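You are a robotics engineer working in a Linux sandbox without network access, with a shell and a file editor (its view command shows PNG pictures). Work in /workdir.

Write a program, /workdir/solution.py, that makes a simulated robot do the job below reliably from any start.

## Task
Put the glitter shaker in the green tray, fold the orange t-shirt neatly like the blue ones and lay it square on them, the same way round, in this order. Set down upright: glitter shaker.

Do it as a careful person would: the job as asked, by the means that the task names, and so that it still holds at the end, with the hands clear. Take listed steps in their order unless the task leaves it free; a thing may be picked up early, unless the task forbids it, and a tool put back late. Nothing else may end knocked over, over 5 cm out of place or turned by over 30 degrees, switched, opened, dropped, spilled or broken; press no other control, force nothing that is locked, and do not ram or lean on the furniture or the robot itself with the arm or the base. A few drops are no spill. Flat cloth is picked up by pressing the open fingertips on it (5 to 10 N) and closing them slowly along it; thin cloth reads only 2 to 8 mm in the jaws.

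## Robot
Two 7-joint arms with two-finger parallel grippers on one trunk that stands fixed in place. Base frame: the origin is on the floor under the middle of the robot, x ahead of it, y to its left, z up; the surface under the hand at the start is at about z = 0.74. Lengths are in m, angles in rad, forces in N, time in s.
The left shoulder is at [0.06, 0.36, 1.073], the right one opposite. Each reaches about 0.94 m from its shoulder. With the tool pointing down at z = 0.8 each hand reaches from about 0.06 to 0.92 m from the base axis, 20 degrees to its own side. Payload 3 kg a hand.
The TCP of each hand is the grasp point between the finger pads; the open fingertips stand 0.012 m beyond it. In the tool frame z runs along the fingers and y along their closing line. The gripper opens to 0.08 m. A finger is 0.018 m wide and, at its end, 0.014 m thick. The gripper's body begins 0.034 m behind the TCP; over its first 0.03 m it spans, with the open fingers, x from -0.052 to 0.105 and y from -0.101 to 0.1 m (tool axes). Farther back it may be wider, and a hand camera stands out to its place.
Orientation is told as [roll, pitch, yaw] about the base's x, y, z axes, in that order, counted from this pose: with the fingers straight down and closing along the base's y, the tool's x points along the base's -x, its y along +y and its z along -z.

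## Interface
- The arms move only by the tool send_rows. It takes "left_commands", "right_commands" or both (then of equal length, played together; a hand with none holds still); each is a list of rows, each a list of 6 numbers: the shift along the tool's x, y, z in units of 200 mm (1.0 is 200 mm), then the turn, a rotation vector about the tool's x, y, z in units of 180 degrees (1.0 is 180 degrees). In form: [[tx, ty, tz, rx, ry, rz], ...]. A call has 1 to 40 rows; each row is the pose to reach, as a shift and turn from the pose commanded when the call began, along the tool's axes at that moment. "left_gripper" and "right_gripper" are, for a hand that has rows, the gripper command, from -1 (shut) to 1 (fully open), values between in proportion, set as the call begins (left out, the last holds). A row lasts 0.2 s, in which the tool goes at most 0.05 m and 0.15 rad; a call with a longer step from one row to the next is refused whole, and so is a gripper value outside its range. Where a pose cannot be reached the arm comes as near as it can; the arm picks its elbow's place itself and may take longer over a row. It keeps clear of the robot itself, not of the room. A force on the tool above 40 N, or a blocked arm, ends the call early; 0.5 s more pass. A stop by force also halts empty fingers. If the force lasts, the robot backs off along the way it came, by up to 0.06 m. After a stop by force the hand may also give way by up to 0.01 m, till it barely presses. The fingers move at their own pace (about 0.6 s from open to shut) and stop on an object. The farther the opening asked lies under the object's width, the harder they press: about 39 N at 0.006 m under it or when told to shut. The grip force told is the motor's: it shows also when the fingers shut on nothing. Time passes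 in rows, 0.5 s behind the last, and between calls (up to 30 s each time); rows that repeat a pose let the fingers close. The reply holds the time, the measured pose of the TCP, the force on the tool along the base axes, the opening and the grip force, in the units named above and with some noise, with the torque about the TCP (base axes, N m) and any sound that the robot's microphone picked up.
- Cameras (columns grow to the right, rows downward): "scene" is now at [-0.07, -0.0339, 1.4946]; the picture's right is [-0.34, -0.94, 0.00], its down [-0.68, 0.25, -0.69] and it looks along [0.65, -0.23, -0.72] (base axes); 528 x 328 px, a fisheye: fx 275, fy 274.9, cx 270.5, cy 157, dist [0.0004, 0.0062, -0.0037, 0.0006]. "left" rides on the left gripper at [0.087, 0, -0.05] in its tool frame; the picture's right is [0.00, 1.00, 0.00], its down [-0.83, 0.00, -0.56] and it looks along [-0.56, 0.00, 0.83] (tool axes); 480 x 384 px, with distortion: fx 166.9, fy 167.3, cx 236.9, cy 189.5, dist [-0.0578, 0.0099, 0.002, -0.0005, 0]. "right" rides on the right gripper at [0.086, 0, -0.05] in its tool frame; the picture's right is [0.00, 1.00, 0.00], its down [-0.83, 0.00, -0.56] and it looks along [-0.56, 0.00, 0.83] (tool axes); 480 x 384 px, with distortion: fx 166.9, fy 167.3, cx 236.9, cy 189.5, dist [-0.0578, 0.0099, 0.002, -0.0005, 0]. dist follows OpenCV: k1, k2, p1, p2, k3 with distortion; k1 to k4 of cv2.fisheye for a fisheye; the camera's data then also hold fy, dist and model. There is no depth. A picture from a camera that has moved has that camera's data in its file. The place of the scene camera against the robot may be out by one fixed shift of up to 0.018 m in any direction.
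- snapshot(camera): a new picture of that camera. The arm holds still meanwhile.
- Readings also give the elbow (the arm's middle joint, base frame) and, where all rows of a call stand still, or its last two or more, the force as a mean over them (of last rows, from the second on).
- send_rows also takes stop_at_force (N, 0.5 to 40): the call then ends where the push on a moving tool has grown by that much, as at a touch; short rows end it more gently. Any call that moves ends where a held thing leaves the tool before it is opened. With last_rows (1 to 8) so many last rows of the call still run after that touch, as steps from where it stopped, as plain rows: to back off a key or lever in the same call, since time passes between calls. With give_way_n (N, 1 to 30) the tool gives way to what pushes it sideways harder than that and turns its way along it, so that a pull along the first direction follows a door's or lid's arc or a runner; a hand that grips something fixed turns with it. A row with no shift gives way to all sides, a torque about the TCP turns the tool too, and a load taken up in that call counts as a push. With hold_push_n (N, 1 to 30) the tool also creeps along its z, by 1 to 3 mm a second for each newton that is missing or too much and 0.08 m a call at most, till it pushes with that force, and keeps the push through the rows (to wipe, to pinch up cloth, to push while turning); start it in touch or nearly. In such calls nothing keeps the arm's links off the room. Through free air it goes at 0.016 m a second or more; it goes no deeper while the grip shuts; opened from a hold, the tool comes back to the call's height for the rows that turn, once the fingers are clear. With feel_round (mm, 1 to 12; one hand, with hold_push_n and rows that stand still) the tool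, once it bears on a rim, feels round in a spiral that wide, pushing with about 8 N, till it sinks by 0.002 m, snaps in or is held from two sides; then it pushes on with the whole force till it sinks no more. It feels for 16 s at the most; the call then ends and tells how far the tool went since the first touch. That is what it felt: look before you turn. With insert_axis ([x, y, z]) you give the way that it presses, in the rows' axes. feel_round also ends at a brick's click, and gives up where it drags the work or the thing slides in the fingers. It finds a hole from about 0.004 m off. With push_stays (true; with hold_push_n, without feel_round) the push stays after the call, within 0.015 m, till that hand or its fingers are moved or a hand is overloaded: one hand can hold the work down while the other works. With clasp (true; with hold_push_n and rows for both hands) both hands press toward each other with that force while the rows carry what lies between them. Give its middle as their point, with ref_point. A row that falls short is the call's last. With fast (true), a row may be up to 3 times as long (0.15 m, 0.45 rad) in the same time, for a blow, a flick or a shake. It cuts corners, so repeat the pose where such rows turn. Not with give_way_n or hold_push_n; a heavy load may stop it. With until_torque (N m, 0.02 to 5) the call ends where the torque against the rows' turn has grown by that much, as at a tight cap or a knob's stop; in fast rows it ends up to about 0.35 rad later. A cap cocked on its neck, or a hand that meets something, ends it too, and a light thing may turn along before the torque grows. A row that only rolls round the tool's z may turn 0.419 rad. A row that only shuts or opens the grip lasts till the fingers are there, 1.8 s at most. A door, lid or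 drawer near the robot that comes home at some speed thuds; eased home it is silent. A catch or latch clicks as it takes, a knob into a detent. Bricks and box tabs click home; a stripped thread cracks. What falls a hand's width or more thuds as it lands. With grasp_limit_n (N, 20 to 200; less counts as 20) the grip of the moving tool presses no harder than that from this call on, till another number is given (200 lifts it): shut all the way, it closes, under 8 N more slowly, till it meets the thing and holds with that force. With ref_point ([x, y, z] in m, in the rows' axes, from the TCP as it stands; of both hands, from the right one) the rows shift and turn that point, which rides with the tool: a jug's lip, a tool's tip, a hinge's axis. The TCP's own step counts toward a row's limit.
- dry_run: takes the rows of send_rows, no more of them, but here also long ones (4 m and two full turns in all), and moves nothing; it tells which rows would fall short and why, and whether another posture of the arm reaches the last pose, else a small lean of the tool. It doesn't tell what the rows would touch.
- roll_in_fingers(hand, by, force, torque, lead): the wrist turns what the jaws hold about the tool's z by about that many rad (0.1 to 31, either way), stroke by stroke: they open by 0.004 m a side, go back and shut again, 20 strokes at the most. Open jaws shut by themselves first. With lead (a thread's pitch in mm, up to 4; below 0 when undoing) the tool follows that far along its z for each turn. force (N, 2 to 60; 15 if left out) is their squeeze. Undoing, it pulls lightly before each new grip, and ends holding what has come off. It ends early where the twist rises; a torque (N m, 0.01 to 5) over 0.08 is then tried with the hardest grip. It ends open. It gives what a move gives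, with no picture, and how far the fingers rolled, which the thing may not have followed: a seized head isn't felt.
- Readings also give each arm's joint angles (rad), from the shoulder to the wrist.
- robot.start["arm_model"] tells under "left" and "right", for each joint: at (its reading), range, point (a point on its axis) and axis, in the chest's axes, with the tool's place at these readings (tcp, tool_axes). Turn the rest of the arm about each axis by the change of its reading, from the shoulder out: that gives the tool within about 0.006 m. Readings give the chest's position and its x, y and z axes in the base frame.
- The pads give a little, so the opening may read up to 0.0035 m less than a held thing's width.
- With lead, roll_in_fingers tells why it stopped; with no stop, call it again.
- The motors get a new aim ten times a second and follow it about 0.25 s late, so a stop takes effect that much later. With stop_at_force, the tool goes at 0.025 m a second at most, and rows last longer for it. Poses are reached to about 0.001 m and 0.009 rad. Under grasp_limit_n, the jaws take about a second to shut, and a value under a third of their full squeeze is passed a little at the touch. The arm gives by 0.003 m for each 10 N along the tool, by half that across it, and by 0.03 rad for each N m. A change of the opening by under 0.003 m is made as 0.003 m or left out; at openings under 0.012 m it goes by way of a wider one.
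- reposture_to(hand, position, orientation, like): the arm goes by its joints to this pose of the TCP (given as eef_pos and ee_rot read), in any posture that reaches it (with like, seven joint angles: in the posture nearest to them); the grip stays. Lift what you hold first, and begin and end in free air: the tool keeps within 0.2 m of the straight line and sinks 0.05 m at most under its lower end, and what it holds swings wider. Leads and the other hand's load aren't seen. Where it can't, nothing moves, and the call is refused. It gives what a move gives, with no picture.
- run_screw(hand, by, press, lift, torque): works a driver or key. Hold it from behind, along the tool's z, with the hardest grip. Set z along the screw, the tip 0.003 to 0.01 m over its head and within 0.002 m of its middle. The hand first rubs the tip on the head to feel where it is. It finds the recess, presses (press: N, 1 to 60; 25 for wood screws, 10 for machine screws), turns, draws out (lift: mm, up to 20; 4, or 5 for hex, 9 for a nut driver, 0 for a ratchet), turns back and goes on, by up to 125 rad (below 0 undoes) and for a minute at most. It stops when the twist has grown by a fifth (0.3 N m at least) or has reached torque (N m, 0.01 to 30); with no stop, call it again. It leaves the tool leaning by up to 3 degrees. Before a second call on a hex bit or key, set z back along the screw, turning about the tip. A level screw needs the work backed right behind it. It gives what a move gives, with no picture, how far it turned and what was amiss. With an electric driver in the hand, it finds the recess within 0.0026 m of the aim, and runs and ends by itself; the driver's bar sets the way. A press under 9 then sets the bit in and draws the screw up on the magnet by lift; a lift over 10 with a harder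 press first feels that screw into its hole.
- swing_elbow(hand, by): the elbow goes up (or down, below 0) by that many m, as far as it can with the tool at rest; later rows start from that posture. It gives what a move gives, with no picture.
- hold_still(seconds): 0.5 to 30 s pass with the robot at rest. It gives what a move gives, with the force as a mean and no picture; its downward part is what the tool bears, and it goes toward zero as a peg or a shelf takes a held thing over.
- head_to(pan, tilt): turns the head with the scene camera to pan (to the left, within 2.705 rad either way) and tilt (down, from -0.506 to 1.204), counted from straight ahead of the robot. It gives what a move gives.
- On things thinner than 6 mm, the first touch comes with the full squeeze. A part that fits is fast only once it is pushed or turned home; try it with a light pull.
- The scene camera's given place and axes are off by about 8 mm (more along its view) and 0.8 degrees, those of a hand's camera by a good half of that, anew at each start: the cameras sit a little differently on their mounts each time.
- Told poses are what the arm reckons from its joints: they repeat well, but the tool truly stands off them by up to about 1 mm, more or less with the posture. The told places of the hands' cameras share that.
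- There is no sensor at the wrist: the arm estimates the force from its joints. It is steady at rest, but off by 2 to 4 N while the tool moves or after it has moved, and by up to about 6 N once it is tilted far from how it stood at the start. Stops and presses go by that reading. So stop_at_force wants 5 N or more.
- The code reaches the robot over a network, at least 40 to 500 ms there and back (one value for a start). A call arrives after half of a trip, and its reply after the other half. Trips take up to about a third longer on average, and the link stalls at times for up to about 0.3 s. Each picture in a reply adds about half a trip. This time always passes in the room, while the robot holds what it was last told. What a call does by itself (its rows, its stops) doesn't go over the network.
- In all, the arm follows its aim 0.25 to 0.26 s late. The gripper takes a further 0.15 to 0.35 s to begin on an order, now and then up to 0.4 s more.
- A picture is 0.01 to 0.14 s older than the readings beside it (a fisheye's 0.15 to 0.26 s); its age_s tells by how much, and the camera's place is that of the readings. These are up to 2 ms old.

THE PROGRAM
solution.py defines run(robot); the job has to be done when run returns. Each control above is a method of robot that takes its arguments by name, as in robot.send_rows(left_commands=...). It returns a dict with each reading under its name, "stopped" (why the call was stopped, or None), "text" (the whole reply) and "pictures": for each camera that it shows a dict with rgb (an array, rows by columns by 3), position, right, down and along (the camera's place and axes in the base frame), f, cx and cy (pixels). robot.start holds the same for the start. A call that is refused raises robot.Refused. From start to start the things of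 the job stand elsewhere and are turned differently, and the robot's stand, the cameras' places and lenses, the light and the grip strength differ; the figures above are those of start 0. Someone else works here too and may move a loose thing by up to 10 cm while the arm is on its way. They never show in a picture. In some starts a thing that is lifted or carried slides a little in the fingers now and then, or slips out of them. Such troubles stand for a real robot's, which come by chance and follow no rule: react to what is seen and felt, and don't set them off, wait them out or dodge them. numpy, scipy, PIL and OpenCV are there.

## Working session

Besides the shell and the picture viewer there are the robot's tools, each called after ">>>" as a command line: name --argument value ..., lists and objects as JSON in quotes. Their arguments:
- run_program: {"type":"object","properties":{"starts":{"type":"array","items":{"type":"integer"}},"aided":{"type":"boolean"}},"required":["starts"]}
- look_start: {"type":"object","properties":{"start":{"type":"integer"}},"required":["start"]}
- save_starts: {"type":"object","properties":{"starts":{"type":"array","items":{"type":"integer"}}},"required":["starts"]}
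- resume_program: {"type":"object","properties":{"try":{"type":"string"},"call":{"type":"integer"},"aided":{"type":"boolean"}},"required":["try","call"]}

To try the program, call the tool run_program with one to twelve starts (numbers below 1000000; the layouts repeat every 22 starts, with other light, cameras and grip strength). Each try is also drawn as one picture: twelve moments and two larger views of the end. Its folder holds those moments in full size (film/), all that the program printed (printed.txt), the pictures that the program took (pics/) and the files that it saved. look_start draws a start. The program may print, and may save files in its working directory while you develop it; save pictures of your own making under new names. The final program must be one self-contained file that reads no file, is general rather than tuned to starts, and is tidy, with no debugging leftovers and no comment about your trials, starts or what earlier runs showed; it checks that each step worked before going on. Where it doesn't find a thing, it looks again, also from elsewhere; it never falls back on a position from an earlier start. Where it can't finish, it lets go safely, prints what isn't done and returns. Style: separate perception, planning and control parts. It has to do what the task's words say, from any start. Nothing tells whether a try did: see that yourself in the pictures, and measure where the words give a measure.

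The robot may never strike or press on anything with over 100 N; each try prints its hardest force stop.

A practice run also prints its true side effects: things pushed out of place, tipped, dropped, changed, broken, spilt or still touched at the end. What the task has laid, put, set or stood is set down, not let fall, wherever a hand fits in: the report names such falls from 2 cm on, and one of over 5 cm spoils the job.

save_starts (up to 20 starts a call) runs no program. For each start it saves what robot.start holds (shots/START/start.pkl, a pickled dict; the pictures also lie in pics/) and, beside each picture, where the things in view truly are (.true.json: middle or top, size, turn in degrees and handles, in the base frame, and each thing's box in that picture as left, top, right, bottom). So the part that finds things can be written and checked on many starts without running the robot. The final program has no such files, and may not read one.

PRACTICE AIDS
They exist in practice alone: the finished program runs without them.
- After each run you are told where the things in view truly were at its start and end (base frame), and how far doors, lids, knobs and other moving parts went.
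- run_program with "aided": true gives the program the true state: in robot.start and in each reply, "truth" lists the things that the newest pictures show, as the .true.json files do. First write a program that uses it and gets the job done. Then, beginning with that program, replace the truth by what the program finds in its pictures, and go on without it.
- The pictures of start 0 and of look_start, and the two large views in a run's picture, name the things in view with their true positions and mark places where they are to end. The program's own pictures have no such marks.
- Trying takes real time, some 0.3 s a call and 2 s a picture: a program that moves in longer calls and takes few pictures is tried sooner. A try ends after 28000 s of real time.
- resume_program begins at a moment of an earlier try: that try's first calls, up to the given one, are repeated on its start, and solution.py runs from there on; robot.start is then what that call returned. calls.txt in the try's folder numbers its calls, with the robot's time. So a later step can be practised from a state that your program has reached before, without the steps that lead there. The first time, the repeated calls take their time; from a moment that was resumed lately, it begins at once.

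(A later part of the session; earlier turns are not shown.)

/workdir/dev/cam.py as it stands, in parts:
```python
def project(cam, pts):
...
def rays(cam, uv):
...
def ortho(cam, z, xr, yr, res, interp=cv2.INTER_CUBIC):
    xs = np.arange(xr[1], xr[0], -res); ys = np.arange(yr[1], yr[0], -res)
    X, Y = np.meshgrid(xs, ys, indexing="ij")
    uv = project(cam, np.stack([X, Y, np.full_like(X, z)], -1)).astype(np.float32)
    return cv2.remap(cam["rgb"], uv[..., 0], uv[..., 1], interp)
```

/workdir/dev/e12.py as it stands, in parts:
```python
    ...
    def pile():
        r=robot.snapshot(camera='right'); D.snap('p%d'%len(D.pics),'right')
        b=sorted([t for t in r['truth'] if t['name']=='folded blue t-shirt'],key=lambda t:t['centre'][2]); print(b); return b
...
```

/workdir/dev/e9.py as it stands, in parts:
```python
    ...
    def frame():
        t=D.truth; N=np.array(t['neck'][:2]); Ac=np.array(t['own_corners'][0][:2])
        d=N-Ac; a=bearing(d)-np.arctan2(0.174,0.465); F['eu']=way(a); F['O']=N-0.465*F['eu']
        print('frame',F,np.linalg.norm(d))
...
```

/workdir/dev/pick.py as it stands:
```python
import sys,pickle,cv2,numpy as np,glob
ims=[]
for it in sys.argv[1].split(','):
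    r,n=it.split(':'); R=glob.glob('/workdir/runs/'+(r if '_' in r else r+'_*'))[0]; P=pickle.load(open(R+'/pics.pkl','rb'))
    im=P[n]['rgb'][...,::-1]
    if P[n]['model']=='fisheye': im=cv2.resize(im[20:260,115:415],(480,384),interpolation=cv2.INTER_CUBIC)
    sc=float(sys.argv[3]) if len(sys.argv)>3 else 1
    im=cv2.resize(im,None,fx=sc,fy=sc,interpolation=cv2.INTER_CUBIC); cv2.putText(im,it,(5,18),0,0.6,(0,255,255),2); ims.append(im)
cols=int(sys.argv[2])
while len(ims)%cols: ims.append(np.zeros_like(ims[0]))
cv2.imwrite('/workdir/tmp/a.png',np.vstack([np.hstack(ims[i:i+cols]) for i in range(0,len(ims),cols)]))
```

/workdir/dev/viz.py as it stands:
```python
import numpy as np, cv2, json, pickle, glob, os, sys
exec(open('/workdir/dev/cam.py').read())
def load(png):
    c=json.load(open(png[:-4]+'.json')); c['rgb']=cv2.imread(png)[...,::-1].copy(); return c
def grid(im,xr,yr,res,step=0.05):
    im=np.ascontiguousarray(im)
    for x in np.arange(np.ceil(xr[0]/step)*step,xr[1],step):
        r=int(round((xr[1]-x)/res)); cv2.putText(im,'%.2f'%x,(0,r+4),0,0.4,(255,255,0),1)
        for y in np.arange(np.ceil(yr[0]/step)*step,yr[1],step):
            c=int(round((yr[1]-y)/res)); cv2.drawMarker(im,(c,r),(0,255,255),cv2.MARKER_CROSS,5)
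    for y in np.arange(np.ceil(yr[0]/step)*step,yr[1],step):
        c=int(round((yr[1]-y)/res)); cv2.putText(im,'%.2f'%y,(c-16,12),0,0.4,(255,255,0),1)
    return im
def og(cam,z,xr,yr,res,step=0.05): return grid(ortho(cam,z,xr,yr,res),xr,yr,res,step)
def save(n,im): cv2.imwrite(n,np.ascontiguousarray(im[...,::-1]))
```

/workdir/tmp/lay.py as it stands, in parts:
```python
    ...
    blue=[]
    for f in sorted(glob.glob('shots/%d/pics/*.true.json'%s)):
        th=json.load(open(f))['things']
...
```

View /workdir/tmp/b.png

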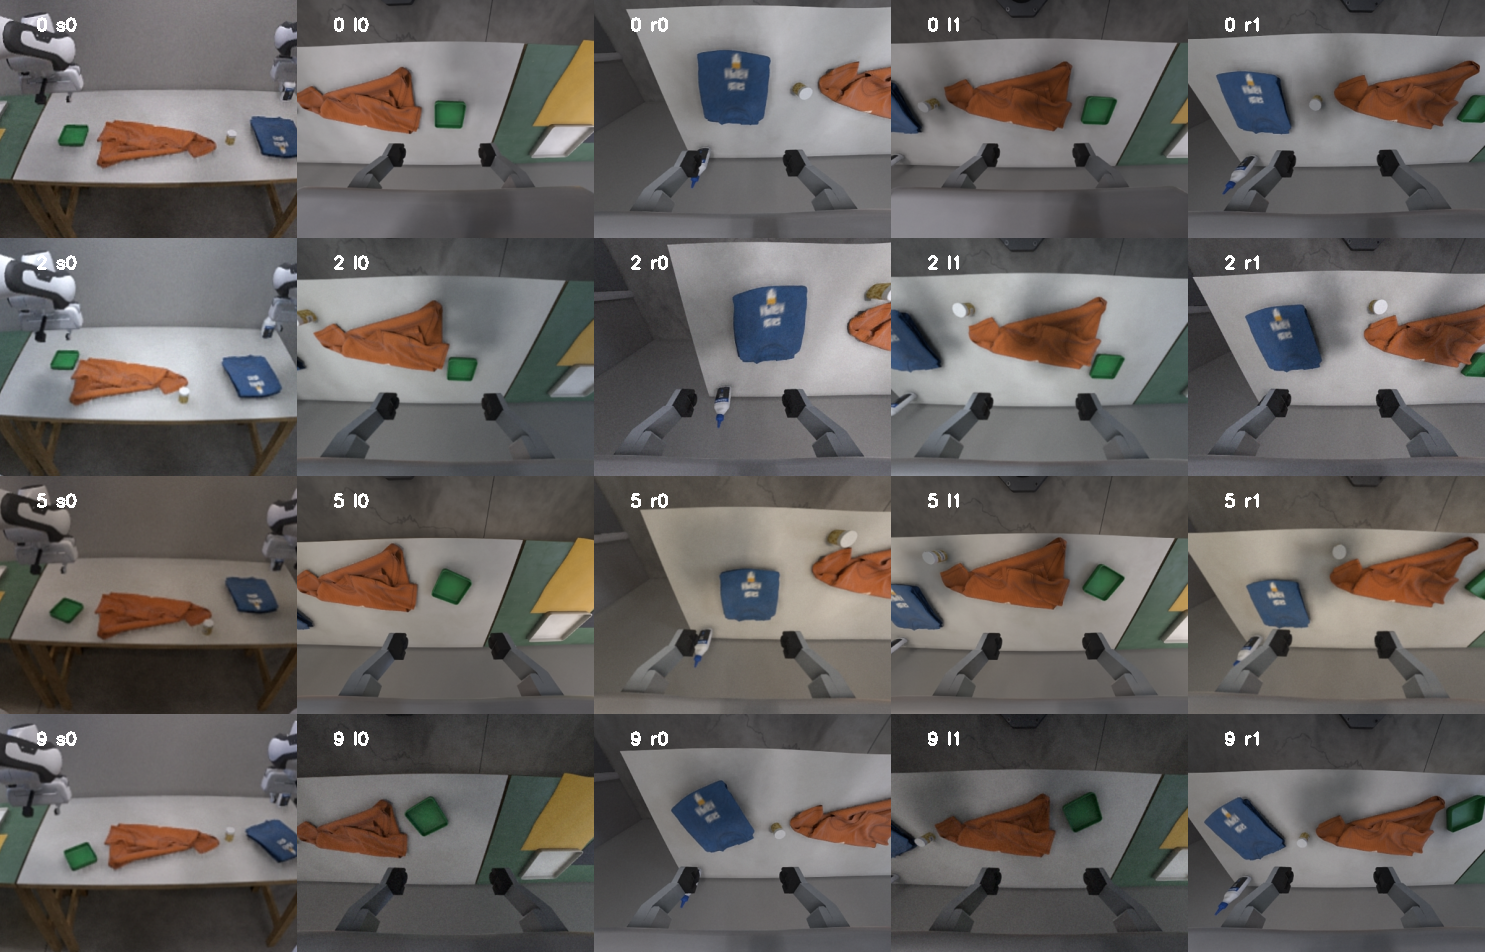

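```bash
cd /workdir; cat > tmp/tips.py <<'E'
exec(open('/workdir/dev/viz.py').read())
from scipy.spatial.transform import Rotation as Rot
DOWN=np.diag([-1.,1,-1])
ims=[]
for s in (0,2,5,9,3,7):
    r=pickle.load(open('shots/%d/start.pkl'%s,'rb'))
    for h in ('left','right'):
        c=r['pictures'][h]; Q=Rot.from_euler('xyz',r[h+'_ee_rot']).as_matrix()@DOWN; p=np.array(r[h+'_eef_pos'])
        print(s,h,np.round(Q.T@(np.array(c['position'])-p),4),np.round(Q.T@np.array(c['along']),3),round(c['f'],1),c['cx'],c['cy'],r[h+'_grip_width'])
        for sg in (-1,1):
            pts=np.array([[x,sg*y,z] for x in (-0.009,0.009) for y in (0.04,0.054) for z in (0.012,-0.008)])
            uv=project(c,p+pts@Q.T); m=uv.mean(0).astype(int)
            im=cv2.resize(c['rgb'][m[1]-40:m[1]+40,m[0]-40:m[0]+40],None,fx=3,fy=3,interpolation=cv2.INTER_CUBIC)
            for q in uv: cv2.circle(im,tuple(((q-m+40.5)*3).astype(int)),2,(255,0,0),-1)
            ims.append(im)
save('tmp/b.png',np.vstack([np.hstack(ims[i:i+6]) for i in range(0,24,6)]))
print({k:(v if k!='rgb' else 0) for k,v in c.items()})
print(pickle.load(open('runs/031_start3/pics.pkl','rb'))['r0']['things'])
E
python3 tmp/tips.py
```

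```text
0 left [ 0.087  -0.0007 -0.0495] [-0.561 -0.001  0.828] 166.9 236.9 189.5 0.08
0 right [ 0.0861 -0.0003 -0.0507] [-0.561 -0.001  0.828] 166.9 236.9 189.5 0.08
2 left [ 0.0861 -0.0004 -0.0495] [-0.562 -0.002  0.827] 166.9 236.9 189.5 0.08
2 right [ 0.0861 -0.0002 -0.0506] [-0.562 -0.002  0.827] 166.9 236.9 189.5 0.08
5 left [ 0.086   0.0006 -0.0492] [-0.562  0.001  0.827] 166.9 236.9 189.5 0.08
5 right [ 0.086   0.001  -0.0508] [-0.562 -0.001  0.827] 166.9 236.9 189.5 0.08
9 left [ 0.0859  0.0009 -0.0496] [-0.561 -0.     0.828] 166.9 236.9 189.5 0.0799
9 right [ 0.0863  0.0003 -0.0506] [-0.561  0.001  0.828] 166.9 236.9 189.5 0.0799
3 left [ 0.0865  0.0002 -0.0495] [-0.563 -0.002  0.826] 166.9 236.9 189.5 0.08
3 right [ 0.0869  0.0003 -0.0505] [-0.564 -0.002  0.826] 166.9 236.9 189.5 0.08
7 left [ 0.0859 -0.0006 -0.0497] [-0.564  0.001  0.826] 166.9 236.9 189.5 0.0801
7 right [ 0.0858  0.     -0.0506] [-0.563  0.     0.826] 166.9 236.9 189.5 0.0801
{'position': array([ 0.4427, -0.141 ,  1.0405]), 'right': array([3.e-04, 1.e+00, 2.e-04]), 'down': array([ 8.263e-01, -4.000e-04,  5.633e-01]), 'along': array([ 0.5633,  0.    , -0.8263]), 'f': 166.9, 'cx': 236.9, 'cy': 189.5, 'fy': 167.3, 'dist': array([-0.0578,  0.0099,  0.002 , -0.0005,  0.    ]), 'model': 'radial', 'age_s': 0.029, 'rgb': 0}
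[{'name': 'glitter shaker', 'centre': [0.651, -0.239, 0.766], 'size': [0.038, 0.038, 0.052], 'yaw': -115.0, 'tilt': 0, 'foot_top_z': [0.74, 0.792]}, {'name': 'green tray', 'top': [0.706, 0.353, 0.744], 'size': [0.1, 0.1], 'yaw': -100.0}, {'name': 'orange t-shirt', 'centre': [0.744, 0.058, 0.75], 'corners': [[0.853, 0.218, 0.765], [0.622, 0.224, 0.758], [0.683, -0.205, 0.759], [0.76, -0.197, 0.748]], 'top_z': 0.784, 'own_corners': [[0.685, 0.155, 0.767], [0.662, 0.115, 0.742], [0.752, 0.243, 0.758], [0.703, -0.211, 0.741]], 'lies_open': 0.42, 'neck': [0.71, -0.021, 0.772]}, {'name': 'folded blue t-shirt', 'centre': [0.81, -0.46, 0.771], 'size': [0.215, 0.244, 0.021], 'yaw': -93.0, 'tilt': 0, 'foot_top_z': [0.761, 0.781]}, {'name': 'small tray', 'centre': [0.706, 0.353, 0.752], 'size': [0.11, 0.11, 0.025], 'yaw': -100.0, 'tilt': 0, 'foot_top_z': [0.74, 0.765]}, {'name': 'folded blue t-shirt', 'centre': [0.819, -0.471, 0.75], 'size': [0.215, 0.244, 0.021], 'yaw': -95.0, 'tilt': 0, 'foot_top_z': [0.738, 0.762]}, {'name': 'glue bottle', 'centre': [1.01, -0.65, 0.827], 'size': [0.066, 0.042, 0.175], 'yaw': -75.0, 'tilt': 0, 'foot_top_z': [0.74, 0.915]}]
```

View /workdir/tmp/b.png

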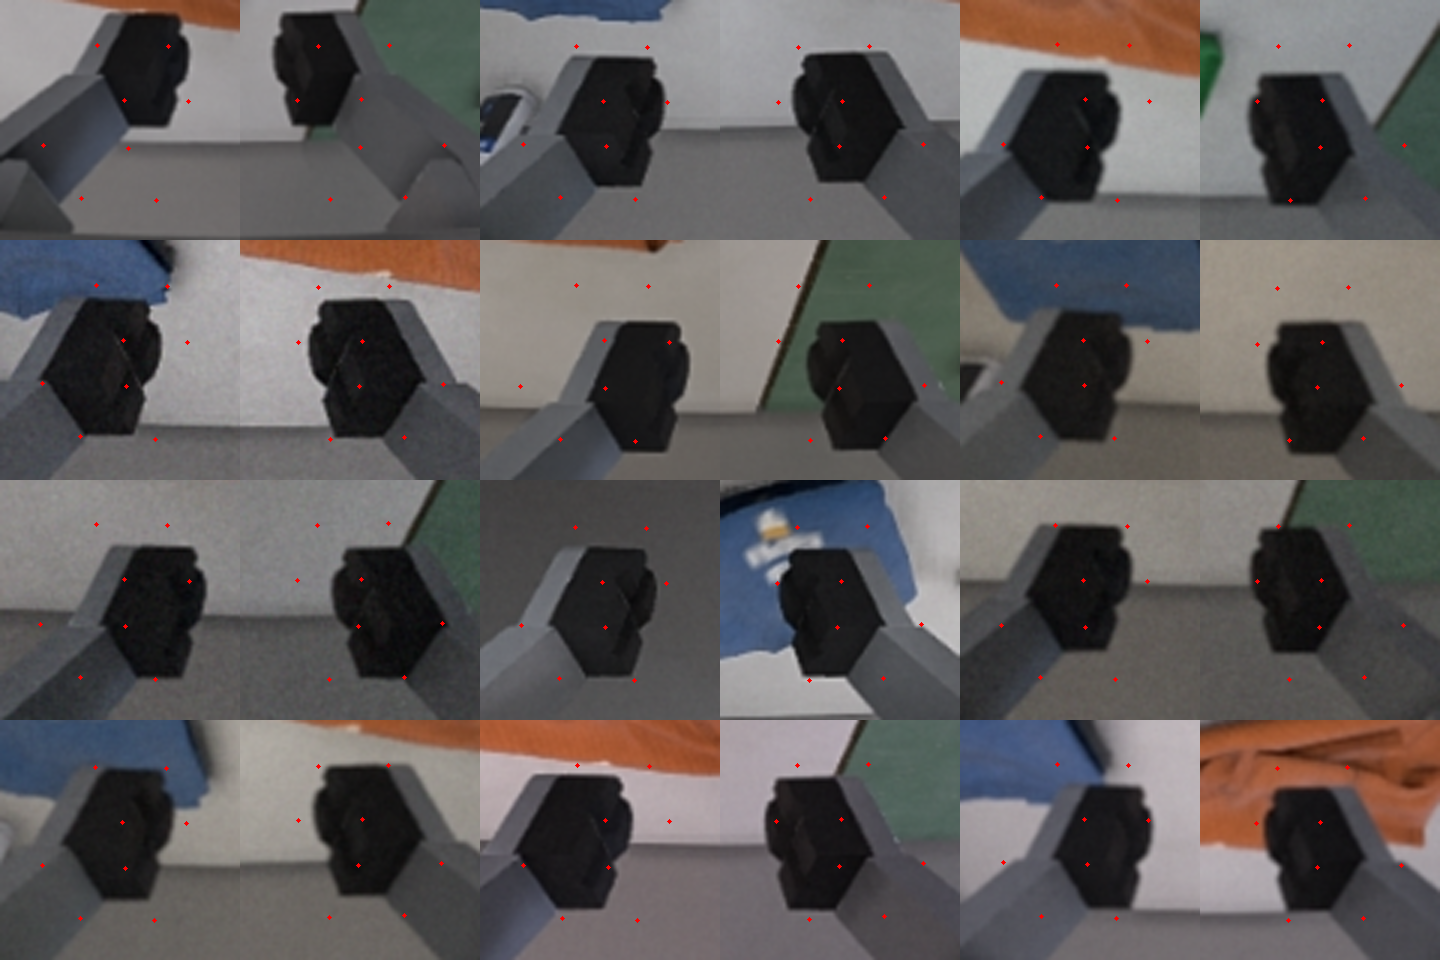

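```bash
cd /workdir; cat > tmp/ends.py <<'E'
exec(open('/workdir/dev/viz.py').read())
ims=[]
for s in (0,1,2,4,5,9):
    P=pickle.load(open('runs/031_start%d/pics.pkl'%s,'rb'))
    t=P['l1']['truth']
    for n,k in (('l2',2),('r2',3)):
        c=np.array(t['own_corners'][k]); xr=(c[0]-0.16,c[0]+0.16); yr=(c[1]-0.17,c[1]+0.07) if k==2 else (c[1]-0.07,c[1]+0.17)
        im=cv2.resize(ortho(P[n],0.755 if k==2 else 0.745,xr,yr,0.001),(240,320))
        for l,p in zip('ABCDN',t['own_corners']+[t['neck']]):
            q=(int((yr[1]-p[1])/0.001),int((xr[1]-p[0])/0.001)); cv2.circle(im,q,3,(0,0,255),1); cv2.putText(im,l,(q[0]+6,q[1]),0,0.45,(0,0,255),1)
        ims.append(im)
save('tmp/b.png',np.vstack([np.hstack(ims[i:i+6]) for i in range(0,12,6)]))
import json
for s in range(0,40):
    T={}
    for f in sorted(glob.glob('shots/%d/pics/*.true.json'%s)):
        for t in json.load(open(f))['things']: T[t['name']]=t
    o=T['orange t-shirt']; q=np.array(o['own_corners']); d=q[2]-q[3]
    print(s,T['glitter shaker']['foot_top_z'],T['small tray']['size'],'C',q[2],'D',q[3],round(np.linalg.norm(d[:2]),3),round(np.degrees(np.arctan2(d[1],d[0]))-90,1),o['lies_open']) if s<24 else 0
E
python3 tmp/ends.py
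```

```text
0 [0.74, 0.792] [0.11, 0.11, 0.025] C [0.71  0.245 0.758] D [ 0.664 -0.209  0.741] 0.456 -5.8 0.42
1 [0.74, 0.792] [0.11, 0.11, 0.025] C [0.671 0.324 0.757] D [ 0.665 -0.133  0.741] 0.457 -0.8 0.42
2 [0.74, 0.792] [0.11, 0.11, 0.025] C [0.704 0.347 0.758] D [ 0.672 -0.108  0.741] 0.456 -4.0 0.42
3 [0.74, 0.792] [0.11, 0.11, 0.025] C [0.752 0.243 0.758] D [ 0.703 -0.211  0.741] 0.457 -6.2 0.42
4 [0.74, 0.792] [0.11, 0.11, 0.025] C [0.813 0.286 0.758] D [ 0.728 -0.162  0.741] 0.456 -10.7 0.42
5 [0.74, 0.792] [0.11, 0.11, 0.025] C [0.706 0.226 0.758] D [ 0.694 -0.231  0.741] 0.457 -1.5 0.42
6 [0.74, 0.792] [0.11, 0.11, 0.025] C [0.779 0.288 0.758] D [ 0.765 -0.169  0.741] 0.457 -1.8 0.42
7 [0.74, 0.792] [0.11, 0.11, 0.025] C [0.802 0.226 0.758] D [ 0.804 -0.231  0.741] 0.457 0.3 0.42
8 [0.74, 0.792] [0.11, 0.11, 0.025] C [0.766 0.24  0.758] D [ 0.79  -0.216  0.741] 0.457 3.0 0.42
9 [0.74, 0.792] [0.11, 0.11, 0.025] C [0.764 0.178 0.758] D [ 0.754 -0.279  0.741] 0.457 -1.3 0.42
10 [0.74, 0.792] [0.11, 0.11, 0.025] C [0.732 0.184 0.758] D [ 0.685 -0.27   0.741] 0.456 -5.9 0.42
11 [0.74, 0.792] [0.11, 0.11, 0.025] C [0.697 0.252 0.758] D [ 0.699 -0.205  0.741] 0.457 0.3 0.42
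12 [0.74, 0.792] [0.11, 0.11, 0.025] C [0.765 0.229 0.758] D [ 0.737 -0.226  0.741] 0.456 -3.5 0.42
13 [0.74, 0.792] [0.11, 0.11, 0.025] C [0.72  0.236 0.758] D [ 0.704 -0.221  0.741] 0.457 -2.0 0.42
14 [0.74, 0.792] [0.11, 0.11, 0.025] C [0.797 0.245 0.758] D [ 0.795 -0.212  0.741] 0.457 -0.3 0.42
15 [0.74, 0.792] [0.11, 0.11, 0.025] C [0.768 0.232 0.758] D [ 0.719 -0.222  0.741] 0.457 -6.2 0.42
16 [0.74, 0.792] [0.11, 0.11, 0.025] C [0.753 0.347 0.758] D [ 0.739 -0.11   0.741] 0.457 -1.8 0.42
17 [0.74, 0.792] [0.11, 0.11, 0.025] C [0.761 0.274 0.758] D [ 0.714 -0.18   0.741] 0.456 -5.9 0.42
18 [0.74, 0.792] [0.11, 0.11, 0.025] C [0.718 0.232 0.758] D [ 0.653 -0.22   0.741] 0.457 -8.2 0.42
19 [0.74, 0.792] [0.11, 0.11, 0.025] C [0.779 0.243 0.758] D [ 0.755 -0.212  0.741] 0.456 -3.0 0.42
20 [0.74, 0.792] [0.11, 0.11, 0.025] C [0.672 0.195 0.758] D [ 0.682 -0.261  0.741] 0.456 1.3 0.42
21 [0.74, 0.792] [0.11, 0.11, 0.025] C [0.737 0.146 0.758] D [ 0.715 -0.309  0.741] 0.456 -2.8 0.42
22 [0.74, 0.792] [0.11, 0.11, 0.025] C [0.71  0.245 0.758] D [ 0.664 -0.209  0.741] 0.456 -5.8 0.42
23 [0.74, 0.792] [0.11, 0.11, 0.025] C [0.671 0.324 0.757] D [ 0.665 -0.133  0.741] 0.457 -0.8 0.42
```

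View /workdir/tmp/b.png

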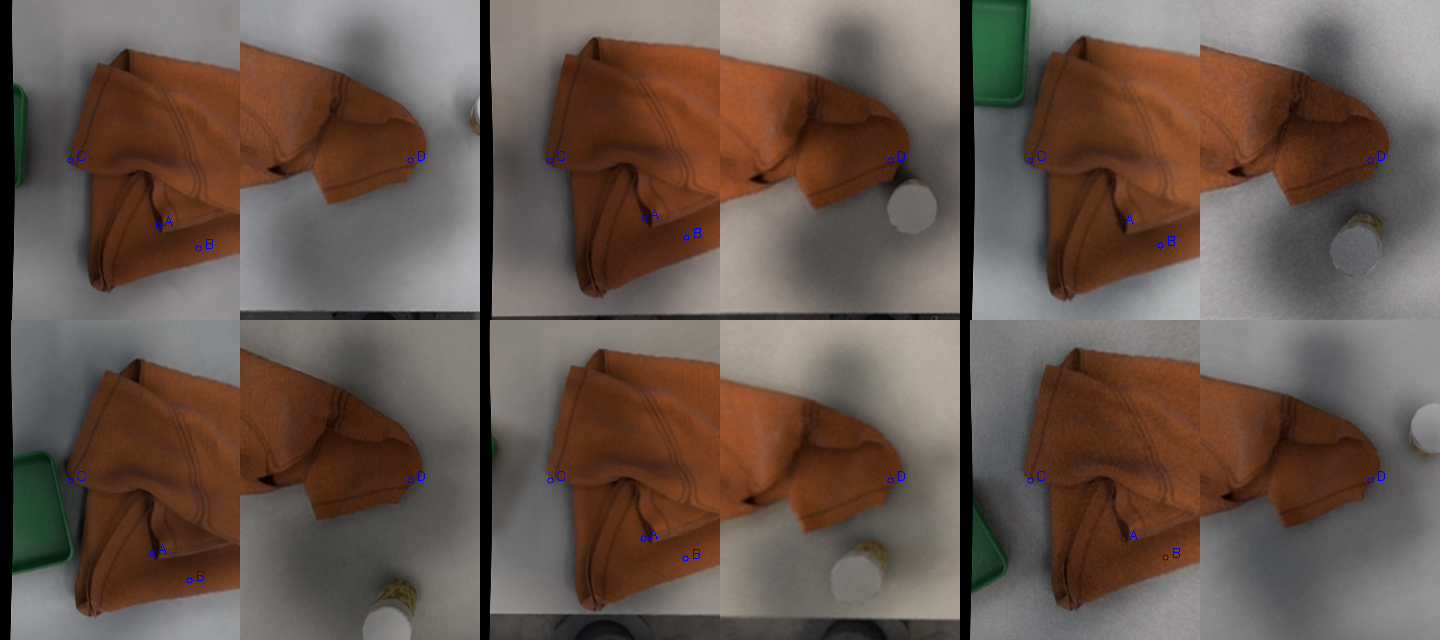

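```bash
cd /workdir; python3 dev/pick.py 013:s3,013:s4,013:l4,011:s3,011:r2,011:r3 3 0.9; python3 - <<'E'
exec(open('/workdir/dev/viz.py').read())
ims=[]
for r,n in (('013','l4'),('013','l5'),('018','l5')):
    P=pickle.load(open(glob.glob('runs/%s_*'%r)[0]+'/pics.pkl','rb'))
    xr=(0.47,0.92); yr=(-0.27,0.28); res=0.0011
    im=og(P[n],0.746,xr,yr,res); t=P[n]['truth']
    for l,p in zip('ABCDN',t['own_corners']+[t['neck']]):
        c=(int((yr[1]-p[1])/res),int((xr[1]-p[0])/res)); cv2.circle(im,c,4,(0,0,255),1); cv2.putText(im,l,(c[0]+8,c[1]),0,0.5,(0,0,255),2)
    ims.append(im); print(t['own_corners'],t['neck'])
save('tmp/b.png',np.hstack(ims))
E
```

```text
[[0.765, -0.197, 0.744], [0.473, -0.233, 0.74], [0.366, 0.149, 0.781], [0.856, 0.115, 0.748]] [0.605, 0.221, 0.742]
[[0.767, -0.196, 0.743], [0.524, -0.241, 0.753], [0.656, 0.129, 0.777], [0.856, 0.115, 0.748]] [0.607, 0.222, 0.742]
[[0.695, -0.231, 0.762], [0.525, -0.24, 0.752], [0.658, 0.124, 0.76], [0.594, 0.127, 0.765]] [0.614, 0.221, 0.742]
```

View /workdir/tmp/a.png

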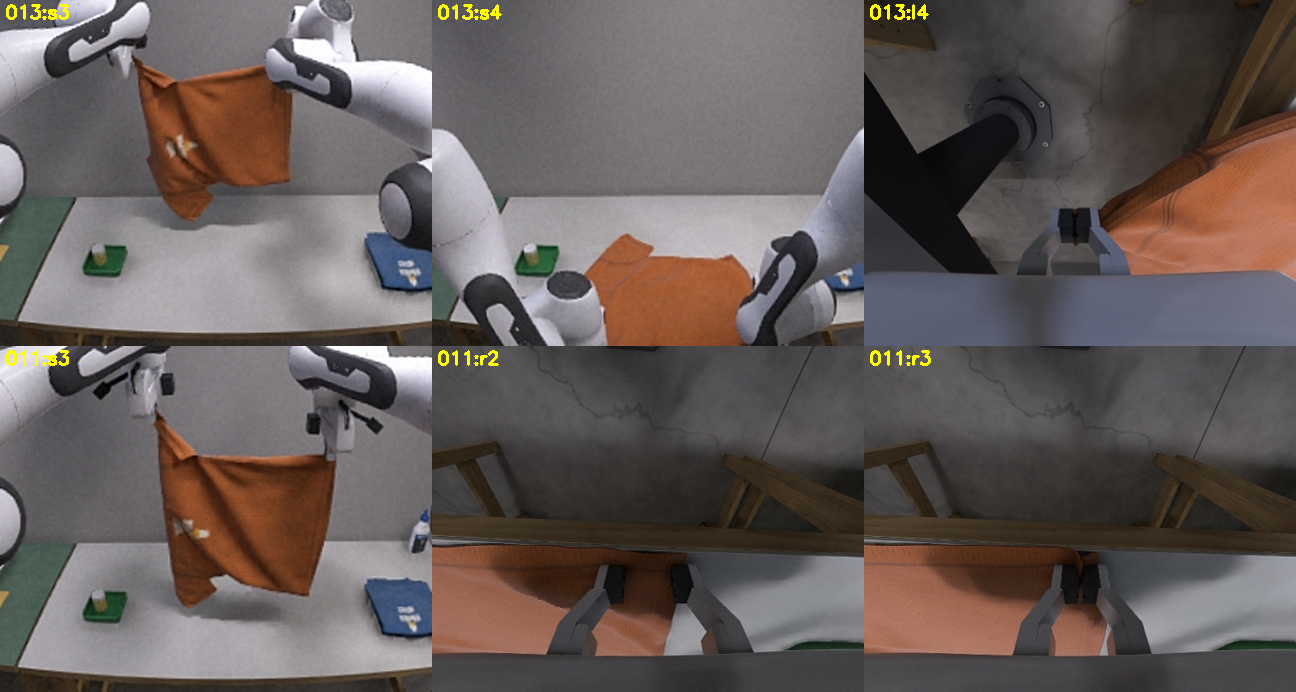

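View /workdir/tmp/b.png

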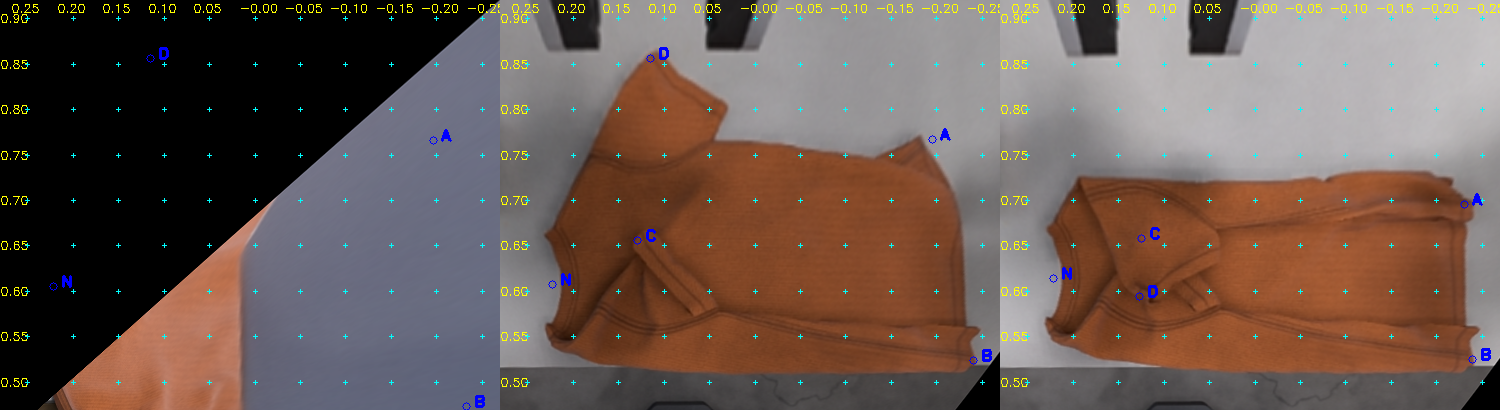

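```bash
mkdir -p /workdir/src; cd /workdir; cat > src/a_geom.py <<'E'
"""Put the glitter shaker in the green tray, then fold the orange t-shirt onto the blue ones.

The shirt is shaken out by its sleeves and laid face down across the table, both sides are
folded in, and the strip is lifted by its shoulders and folded in half as it is laid on the pile.
The pile is slid within reach of both hands for that and slid back afterwards.
"""
import cv2
import numpy as np
from scipy.optimize import least_squares
from scipy.spatial.transform import Rotation

HANDS = ("left", "right")
QUARTER = np.pi / 2
TABLE = 0.74
SHAKER_HEIGHT, SHAKER_RADIUS = 0.052, 0.019
TRAY_RIM = TABLE + 0.025
PILE_TOP = TABLE + 0.041


class Trouble(Exception):
    """A step did not work."""


# ---------------------------------------------------------------- geometry

def at(point, z):
    return np.array([point[0], point[1], z], float)


def way(angle):
    return np.array([np.cos(angle), np.sin(angle)])


def bearing(vector):
    return float(np.arctan2(vector[1], vector[0]))


def length(vector):
    return float(np.linalg.norm(vector))


def wrap(angle):
    return (angle + np.pi) % (2 * np.pi) - np.pi


class Frame:
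    """A place and a heading on the table: u runs along the heading, v to its left."""

    def __init__(self, origin, angle):
        self.origin, self.angle = np.array(origin[:2], float), float(angle)
        self.axes = np.array([way(angle), way(angle + QUARTER)])

    def point(self, u, v=0.0):
        return self.origin + u * self.axes[0] + v * self.axes[1]

    def world(self, points):
        return self.origin + np.asarray(points, float) @ self.axes

    def local(self, points):
        return (np.asarray(points, float) - self.origin) @ self.axes.T


def resample(polygon, spacing=0.002):
    closed = np.vstack([polygon, polygon[:1]])
    run = np.r_[0, np.cumsum(np.linalg.norm(np.diff(closed, axis=0), axis=1))]
    marks = np.arange(0, run[-1], spacing)
    return np.stack([np.interp(marks, run, closed[:, k]) for k in (0, 1)], 1)


def box(frame, long, wide):
    return resample(frame.world(np.array([[1, 1], [-1, 1], [-1, -1], [1, -1]]) * [long / 2, wide / 2]), 0.01)


def area(polygon):
    return cv2.contourArea(polygon.astype(np.float32))


def middle(polygon):
    m = cv2.moments((polygon * 1000).astype(np.float32))
    return np.array([m["m10"], m["m01"]]) / m["m00"] / 1000


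def main_axis(polygon, near):
    """The direction in which a shape is longest, the way round that lies closer to near."""
    m = cv2.moments((polygon * 1000).astype(np.float32))
    angle = 0.5 * np.arctan2(2 * m["mu11"], m["mu20"] - m["mu02"])
    return near + wrap(2 * (angle - near)) / 2


def gap(point, polygon):
    """Distance from a point to a shape, below zero inside it."""
    return -cv2.pointPolygonTest(polygon.astype(np.float32), (float(point[0]), float(point[1])), True)


def tip(polygon, angle, depth=0.003):
    """The point of a shape that lies farthest in a direction."""
    out = polygon @ way(angle)
    return polygon[out > out.max() - depth].mean(0)


def fit_line(x, y, tolerance):
    """Slope and offset of the line that most of the points follow."""
    fit = least_squares(lambda p: p[0] * x + p[1] - y, [0.0, np.median(y)], loss="cauchy", f_scale=tolerance)
    return fit.x


# Tool axes with the fingers straight down and closing along the base's y.
DOWN = np.diag([-1.0, 1.0, -1.0])


def attitude(yaw, lean=(0.0, 0.0)):
    """Fingers down, turned by yaw, then leant so that their tips point along the level vector lean."""
    turn = Rotation.from_rotvec([lean[1], -lean[0], 0.0]) * Rotation.from_rotvec([0.0, 0.0, yaw])
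    return turn.as_matrix() @ DOWN


def tool_axes(reading, hand):
    return Rotation.from_euler("xyz", reading[hand + "_ee_rot"]).as_matrix() @ DOWN

E
cat > tmp/cal.py <<'E'
exec(open('/workdir/src/a_geom.py').read())
exec(open('/workdir/dev/viz.py').read())
def pads(c,guess):
    g=cv2.GaussianBlur(c['rgb'].max(2).astype(np.float32),(0,0),0.8); out=[]
    for u,v in np.round(guess).astype(int):
        w=g[v-40:v+41,u-36:u+37]
        dark=np.percentile(w,5)
        m=(w<dark+max(10,0.28*(np.median(w)-dark))).astype(np.uint8)
        m=cv2.morphologyEx(m,cv2.MORPH_CLOSE,np.ones((3,3),np.uint8))
        m=cv2.morphologyEx(m,cv2.MORPH_OPEN,cv2.getStructuringElement(cv2.MORPH_ELLIPSE,(7,7)))
        n,lab,st,ce=cv2.connectedComponentsWithStats(m)
        k=1+np.argmax(st[1:,4])
        out.append([*(ce[k]+[u-36,v-40]),*st[k,2:]])
    return np.array(out)
R={'left':[],'right':[]}
for s in range(40):
    r=pickle.load(open('shots/%d/start.pkl'%s,'rb'))
    for h in HANDS:
        c=r['pictures'][h]; Q=tool_axes(r,h); p=np.array(r[h+'_eef_pos'])
        g=project(c,p+np.array([[0,-0.046,0.0],[0,0.046,0.0]])@Q.T); o=pads(c,g)
        d=rays(c,o[:,:2]); B=np.array([c['right'],c['down'],c['along']]); d=d@B.T
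        z=0.092/(d[1,0]-d[0,0]); mid=(d[0]+d[1])/2*z
        R[h].append([*mid*1000,np.degrees(np.arctan2(d[1,1]-d[0,1],d[1,0]-d[0,0])),*o[:,2:].ravel()])
        if s==0: print(B@(p-c['position']))
np.set_printoptions(precision=1,suppress=True,linewidth=150)
for h in R:
    a=np.array(R[h]); print(h,a.mean(0),a.std(0),a.min(0),a.max(0),sep='\n')
E
python3 tmp/cal.py
```

```text
[0.0007708  0.0442351  0.08978643]
[0.00036687 0.04281708 0.09027492]
left
[  0.1  42.1  93.2   0.   32.4  41.  987.6  32.3  41.  971.9]
[  2.6   2.8   4.1   0.4   2.2   2.  105.9   2.8   2.2 121.1]
[ -4.5  35.6  85.   -1.1  28.   37.  759.   25.   36.  706. ]
[   5.9   48.1  103.7    0.6   37.    45.  1180.    38.    46.  1244. ]
right
[ -0.5  42.3  94.3   0.1  32.1  40.5 957.6  31.9  40.4 960.5]
[  2.6   2.9   5.    0.4   3.    2.3 131.    2.7   2.2 129. ]
[ -8.2  37.8  84.5  -0.6  27.   36.  752.   26.   36.  705. ]
[   3.2   48.9  104.4    1.3   38.    45.  1238.    37.    45.  1249. ]
```

```bash
cd /workdir; cat > src/b_see.py <<'E'

# ---------------------------------------------------------------- perception

# The middle between the open finger pads, in the axes of a hand camera that sits true on its mount.
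PADS_MIDDLE = np.array([0.0, 0.0422, 0.0937])
PADS_APART = 0.092


class View:
    """One picture of a hand camera, with shapes read off it as outlines on a level plane."""

    def __init__(self, picture, shift=(0.0, 0.0, 0.0)):
        self.rgb = picture["rgb"]
        self.axes = np.array([picture[k] for k in ("right", "down", "along")], float)
        self.shift = np.array(shift, float)
        self.eye = np.array(picture["position"], float) + self.shift @ self.axes
        self.lens = np.array([[picture["f"], 0, picture["cx"]], [0, picture["fy"], picture["cy"]], [0, 0, 1.0]])
        self.dist = np.array(picture["dist"], float)
        rows, columns = self.rgb.shape[:2]
        self.pixels = np.stack(np.meshgrid(np.arange(columns), np.arange(rows)), -1).astype(float)
        self.pad_row = int(self.image_of([PADS_MIDDLE - self.shift])[0, 1]) - 25
        self.colour = self.balanced()

    def image_of(self, seen):
        points = np.asarray(seen, float).reshape(-1, 1, 3)
        return cv2.projectPoints(points, np.zeros(3), np.zeros(3), self.lens, self.dist)[0].reshape(-1, 2)

    def project(self, points):
        return self.image_of((np.asarray(points, float) - self.eye) @ self.axes.T)

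    def sights(self, pixels):
        flat = cv2.undistortPoints(np.asarray(pixels, float).reshape(-1, 1, 2), self.lens, self.dist).reshape(-1, 2)
        return np.c_[flat, np.ones(len(flat))]

    def on_plane(self, pixels, z):
        rays = self.sights(pixels) @ self.axes
        return self.eye[:2] + rays[:, :2] * ((z - self.eye[2]) / np.minimum(rays[:, 2], -1e-3))[:, None]

    def balanced(self):
        """The picture in units of the table top's colour, which is the brightest wide grey in it."""
        image = cv2.GaussianBlur(self.rgb.astype(np.float32), (0, 0), 0.7)
        sample = image[:self.pad_row:3, ::3].reshape(-1, 3)
        grey = sample[np.ptp(sample, axis=1) < 0.3 * sample.max(1)]
        if len(grey) < 50:
            return image / image.mean()
        light = grey.sum(1)
        return image / np.median(grey[light >= np.percentile(light, 70)], axis=0)

    def score(self, name):
        """Above zero where a pixel has the named colour."""
        r, g, b = np.moveaxis(self.colour, -1, 0)
        total = r + g + b + 0.1
        if name == "orange":
            return np.minimum((r - b) / total - 0.16, (r - g) / total - 0.10)
        if name == "blue":
            return np.minimum((b - r) / total - 0.11, (b - g) / total - 0.04)
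        if name == "green":
            return np.minimum((g - r) / total - 0.17, (g - b) / total - 0.10)
        return np.minimum.reduce([(g - b) / total - 0.065, (r - g) / total + 0.01, 0.11 - (r - g) / total])

    def shapes(self, name, z, least):
        """Outlines of the patches of a colour, largest first, each with whether it is seen whole."""
        score = cv2.resize(self.score(name)[:self.pad_row], None, fx=2, fy=2, interpolation=cv2.INTER_LINEAR)
        mask = cv2.morphologyEx((score > 0).astype(np.uint8), cv2.MORPH_OPEN, np.ones((5, 5), np.uint8))
        found = []
        for contour in cv2.findContours(mask, cv2.RETR_EXTERNAL, cv2.CHAIN_APPROX_NONE)[0]:
            contour = contour.reshape(-1, 2)
            outline = self.on_plane(contour / 2.0 - 0.25, z)
            if len(contour) > 12 and np.abs(outline).max() < 2.5 and area(outline) > least:
                whole = contour.min() > 1 and (contour.max(0) < np.array(mask.shape[::-1]) - 2).all()
                found.append((resample(outline), bool(whole)))
        return sorted(found, key=lambda shape: -area(shape[0]))

    def sample(self, points):
        pixels = self.project(points.reshape(-1, 3)).reshape(*points.shape[:-1], 2).astype(np.float32)
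        values = cv2.remap(self.colour, pixels[..., 0], pixels[..., 1], cv2.INTER_LINEAR)
        seen = (pixels > 0).all(-1) & (pixels[..., 0] < self.rgb.shape[1] - 1) & (pixels[..., 1] < self.pad_row)
        return values, seen


def camera_shift(picture):
    """How far a hand camera sits off its told place, from where it shows the open finger pads."""
    view = View(picture)
    light = cv2.GaussianBlur(view.rgb.max(2).astype(np.float32), (0, 0), 0.8)
    across = np.array([PADS_APART / 2, 0.0, 0.0])
    pads = []
    for u, v in view.image_of([PADS_MIDDLE - across, PADS_MIDDLE + across]).round().astype(int):
        patch = light[v - 40:v + 41, u - 36:u + 37]
        black = np.percentile(patch, 5)
        mask = (patch < black + max(10.0, 0.28 * (np.median(patch) - black))).astype(np.uint8)
        mask = cv2.morphologyEx(mask, cv2.MORPH_CLOSE, np.ones((3, 3), np.uint8))
        mask = cv2.morphologyEx(mask, cv2.MORPH_OPEN, cv2.getStructuringElement(cv2.MORPH_ELLIPSE, (7, 7)))
        count, _, stats, centres = cv2.connectedComponentsWithStats(mask)
        if count < 2:
            return None
        k = 1 + np.argmax(stats[1:, cv2.CC_STAT_AREA])
        if not 600 < stats[k, cv2.CC_STAT_AREA] < 1450 or stats[k, cv2.CC_STAT_HEIGHT] > 50:
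            return None
        pads.append(centres[k] + [u - 36, v - 40])
    first, second = view.sights(pads)
    return PADS_MIDDLE - (first + second) / 2 * PADS_APART / (second[0] - first[0])


def table_edge(views):
    """The table's near edge as x = slope * y + offset: where the dark floor ends."""
    found = []
    xs = np.arange(0.40, 0.72, 0.002)
    for view in views:
        ys = view.eye[1] + np.arange(-0.25, 0.25, 0.01)
        grid = np.stack([*np.meshgrid(xs, ys), np.full((len(ys), len(xs)), TABLE)], -1)
        values, seen = view.sample(grid)
        light = values.min(-1)
        for y, row, known in zip(ys, light, seen):
            rise = np.where(known[8:] & known[:-8], np.log((row[8:] + 0.05) / (row[:-8] + 0.05)), 0.0)
            strong = np.flatnonzero(rise > 0.45)
            if len(strong):
                span = slice(strong[0], strong[0] + 14)
                found.append((y, xs[span][np.argmax(np.diff(row[span]))] + 0.001))
    if len(found) < 20:
        return None
    y, x = np.array(found).T
    return fit_line(y, x, 0.002)


def find_tray(view):
    for outline, whole in view.shapes("green", TRAY_RIM - 0.005, 0.006):
        centre, size, angle = cv2.minAreaRect(outline.astype(np.float32))
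        if whole and 0.09 < min(size) and max(size) < 0.15:
            return Frame(centre, np.radians(angle))
    return None


def find_pile(view, top=PILE_TOP):
    """The top shirt of the pile, headed toward its collar, which lies away from the robot."""
    for outline, whole in view.shapes("blue", top - 0.006, 0.03):
        if whole:
            return square_up(outline)[0]
    return None


def square_up(outline, near=0.0):
    """The frame, length and width of the rectangle that the sides of a folded shirt follow."""
    angle = np.radians(cv2.minAreaRect(outline.astype(np.float32))[2])
    frame = Frame(middle(outline), near + wrap(4 * (angle - near)) / 4)
    for _ in range(3):
        points = frame.local(outline)
        half = np.abs(points).max(0)
        offsets, turns = np.zeros((2, 2)), []
        for k in (0, 1):
            for j, side in enumerate((-1, 1)):
                edge = points[(side * points[:, k] > 0.5 * half[k]) & (np.abs(points[:, 1 - k]) < 0.7 * half[1 - k])]
                slope, offsets[k, j] = fit_line(edge[:, 1 - k], edge[:, k], 0.003)
                if (k, side) != (0, 1):
                    turns.append(slope if k else -slope)
        frame = Frame(frame.world(offsets.mean(1)), frame.angle + np.mean(turns))
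    return (frame, *np.ptp(offsets, axis=1))


def find_shirt(view, z=TABLE + 0.006):
    shapes = view.shapes("orange", z, 0.012)
    return shapes[0] if shapes else (None, False)

E
cat > tmp/ev.py <<'E'
exec(open('/workdir/src/a_geom.py').read()); exec(open('/workdir/src/b_see.py').read())
import pickle,time
np.set_printoptions(precision=1,suppress=True,linewidth=170)
E=[]
for s in range(11):
    P=pickle.load(open('runs/031_start%d/pics.pkl'%s,'rb'))
    sh={}
    for h in 'lr':
        a=[camera_shift(P[h+k]) for k in '012']; a=np.array([x for x in a if x is not None]); sh[h]=np.median(a,0)
        print(s,h,len(a),sh[h]*1000,np.ptp(a,axis=0)*1000,end=' | ')
    T={t['name']:t for n in ('s0','l0','r0') for t in P[n]['things']}
    top=max([t for t in P['r0']['things'] if t['name']=='folded blue t-shirt'],key=lambda t:t['centre'][2])
    row=[]
    for use in (0,1):
        V={n:View(P[n],sh[n[0]]*use) for n in P if n!='s0'}
        tr=find_tray(V['l0']); pl=find_pile(V['r0'])
        C=tip(find_shirt(V['l2'],0.757)[0],QUARTER)
        row+=[*(tr.origin-T['small tray']['centre'][:2])*1000,*(pl.origin-top['centre'][:2])*1000,np.degrees(pl.angle)-top['yaw']-90,*(C-P['l1']['truth']['own_corners'][2][:2])*1000]
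    E.append(row); o=V['r0'].shapes('blue',PILE_TOP-0.006,0.03)[0][0]
    print(np.round(table_edge([V['l0'],V['r0']]),3).tolist(),np.round(table_edge([V['l1'],V['r1']]),3).tolist(),np.array(square_up(o)[1:])*1000)
E=np.array(E); print(E); print(E.mean(0)); print(E.std(0))
E
python3 tmp/ev.py
```

```text
0 l 3 [  2.    4.5 -10. ] [0.1 0.6 0.6] | 0 r 3 [-1.7  1.2  1.2] [ 2.5 12.2  3.8] | [0.007, 0.509] [0.01, 0.51] [219.3 198.5]
1 l 3 [-0.9 -3.   2.6] [0.2 0.3 0.3] | 1 r 2 [1.4 3.3 8.8] [0.  0.  0.5] | [0.001, 0.509] [0.0, 0.509] [218.9 203.2]
2 l 3 [ 3.4 -2.6  4.5] [0.2 0.4 0.3] | 2 r 3 [1.2 1.9 7.2] [0.6 7.1 0.5] | [-0.0, 0.509] [-0.002, 0.509] [219.8 202.1]
3 l 3 [2.4 1.2 0.8] [0.1 0.2 0.4] | 3 r 3 [-0.4  3.   4.7] [0.7 0.5 2.2] | [0.001, 0.51] [0.008, 0.51] [217.2 196.2]
4 l 3 [-4.3 -2.6  3.8] [0.2 0.  0.5] | 4 r 3 [-1.5 -5.4  1.7] [0.1 0.9 0.8] | [0.002, 0.51] [0.001, 0.51] [220.2 198. ]
5 l 3 [-4.5 -5.3  1.7] [0.2 0.2 0.9] | 5 r 2 [ 1.5 -2.   4.2] [0.1 0.2 0.4] | [0.007, 0.558] [0.012, 0.557] [214.7 194.7]
6 l 3 [-2.3  1.2  0.2] [0.  0.1 0.4] | 6 r 3 [-3.2 -0.9 -3.1] [0.3 0.1 1.4] | [0.0, 0.509] [-0.0, 0.509] [217.1 199.7]
7 l 3 [4.5 1.3 5.5] [0.1 0.2 0.5] | 7 r 2 [-1.6 -1.9 -2.1] [0.6 0.1 1.4] | [0.002, 0.512] [0.006, 0.512] [219.3 198.8]
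8 l 3 [ 2.9 -2.9 -6.3] [0.1 0.2 0.5] | 8 r 3 [-0.3  1.1 -8.9] [0.8 0.3 2.4] | [-0.002, 0.51] [-0.0, 0.51] [220.1 198.2]
9 l 3 [-4.5 -1.7  4. ] [0.3 0.2 0.9] | 9 r 2 [ 1.3 -1.8  1.2] [0.1 0.  0.3] | [0.003, 0.559] [0.006, 0.559] [218.6 198.7]
10 l 2 [-0.2  0.3  8.5] [0.1 0.1 0.1] | 10 r 3 [-1.  -3.6 -5.4] [0.1 0.4 0.3] | [0.0, 0.509] [0.004, 0.509] [218.1 197. ]
[[ -5.5  -2.7 -11.   -1.8  -0.7   5.7  -1.1  -0.3  -0.   -9.4  -3.5  -0.7   8.4   1.1]
 [ -2.7  -4.1 -13.1  -3.6  -1.7   8.9   3.2  -5.7  -6.5  -7.2  -4.   -1.7   8.2   4. ]
 [ -2.3  -4.2 -10.7  -3.   -1.    8.7   4.2  -6.7  -1.9  -6.9  -3.2  -1.   11.7   3.6]
 [ -3.6  -3.1 -15.6  -2.9  -1.2   5.3   3.7  -2.1  -0.7 -12.   -3.3  -1.2   7.5   2.4]
 [  0.8   3.2  -0.6  -0.9   0.3  10.8   2.9  -2.9  -1.4  -6.8  -2.7   0.3   6.    2.7]
 [  5.6   5.8 -15.1   3.1  -2.5  16.2   0.3  -0.5   1.  -17.8   4.1  -2.5  10.    3.8]
 [ -5.9   2.4  -5.3  -0.7  -1.4  13.4   4.6  -4.6   0.2  -6.9  -3.6  -1.4  11.5   3.6]
 [ -1.3  -9.2  -2.6  -1.1  -1.1   9.7   5.5   0.2  -5.   -5.2  -2.7  -1.1  13.7   1.2]
 [ -1.2  -6.   -2.   -2.4  -1.   13.   -2.8  -4.7  -2.7  -3.9  -3.1  -1.   16.4   3.1]
 [  0.6   5.9  -5.1  -5.7  -0.2  15.6   4.5  -0.8   2.2  -7.1  -3.9  -0.2  10.9   3.5]
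 [ -4.9  -0.8  -7.5   0.4  -0.3   9.    7.3  -1.6  -0.1 -11.9  -0.9  -0.3   7.4   2. ]]
[-1.8 -1.2 -8.1 -1.7 -1.  10.6  2.9 -2.7 -1.3 -8.6 -2.4 -1.  10.2  2.8]
[3.2 4.7 5.1 2.2 0.7 3.5 2.9 2.3 2.5 3.8 2.2 0.7 2.9 1. ]
```

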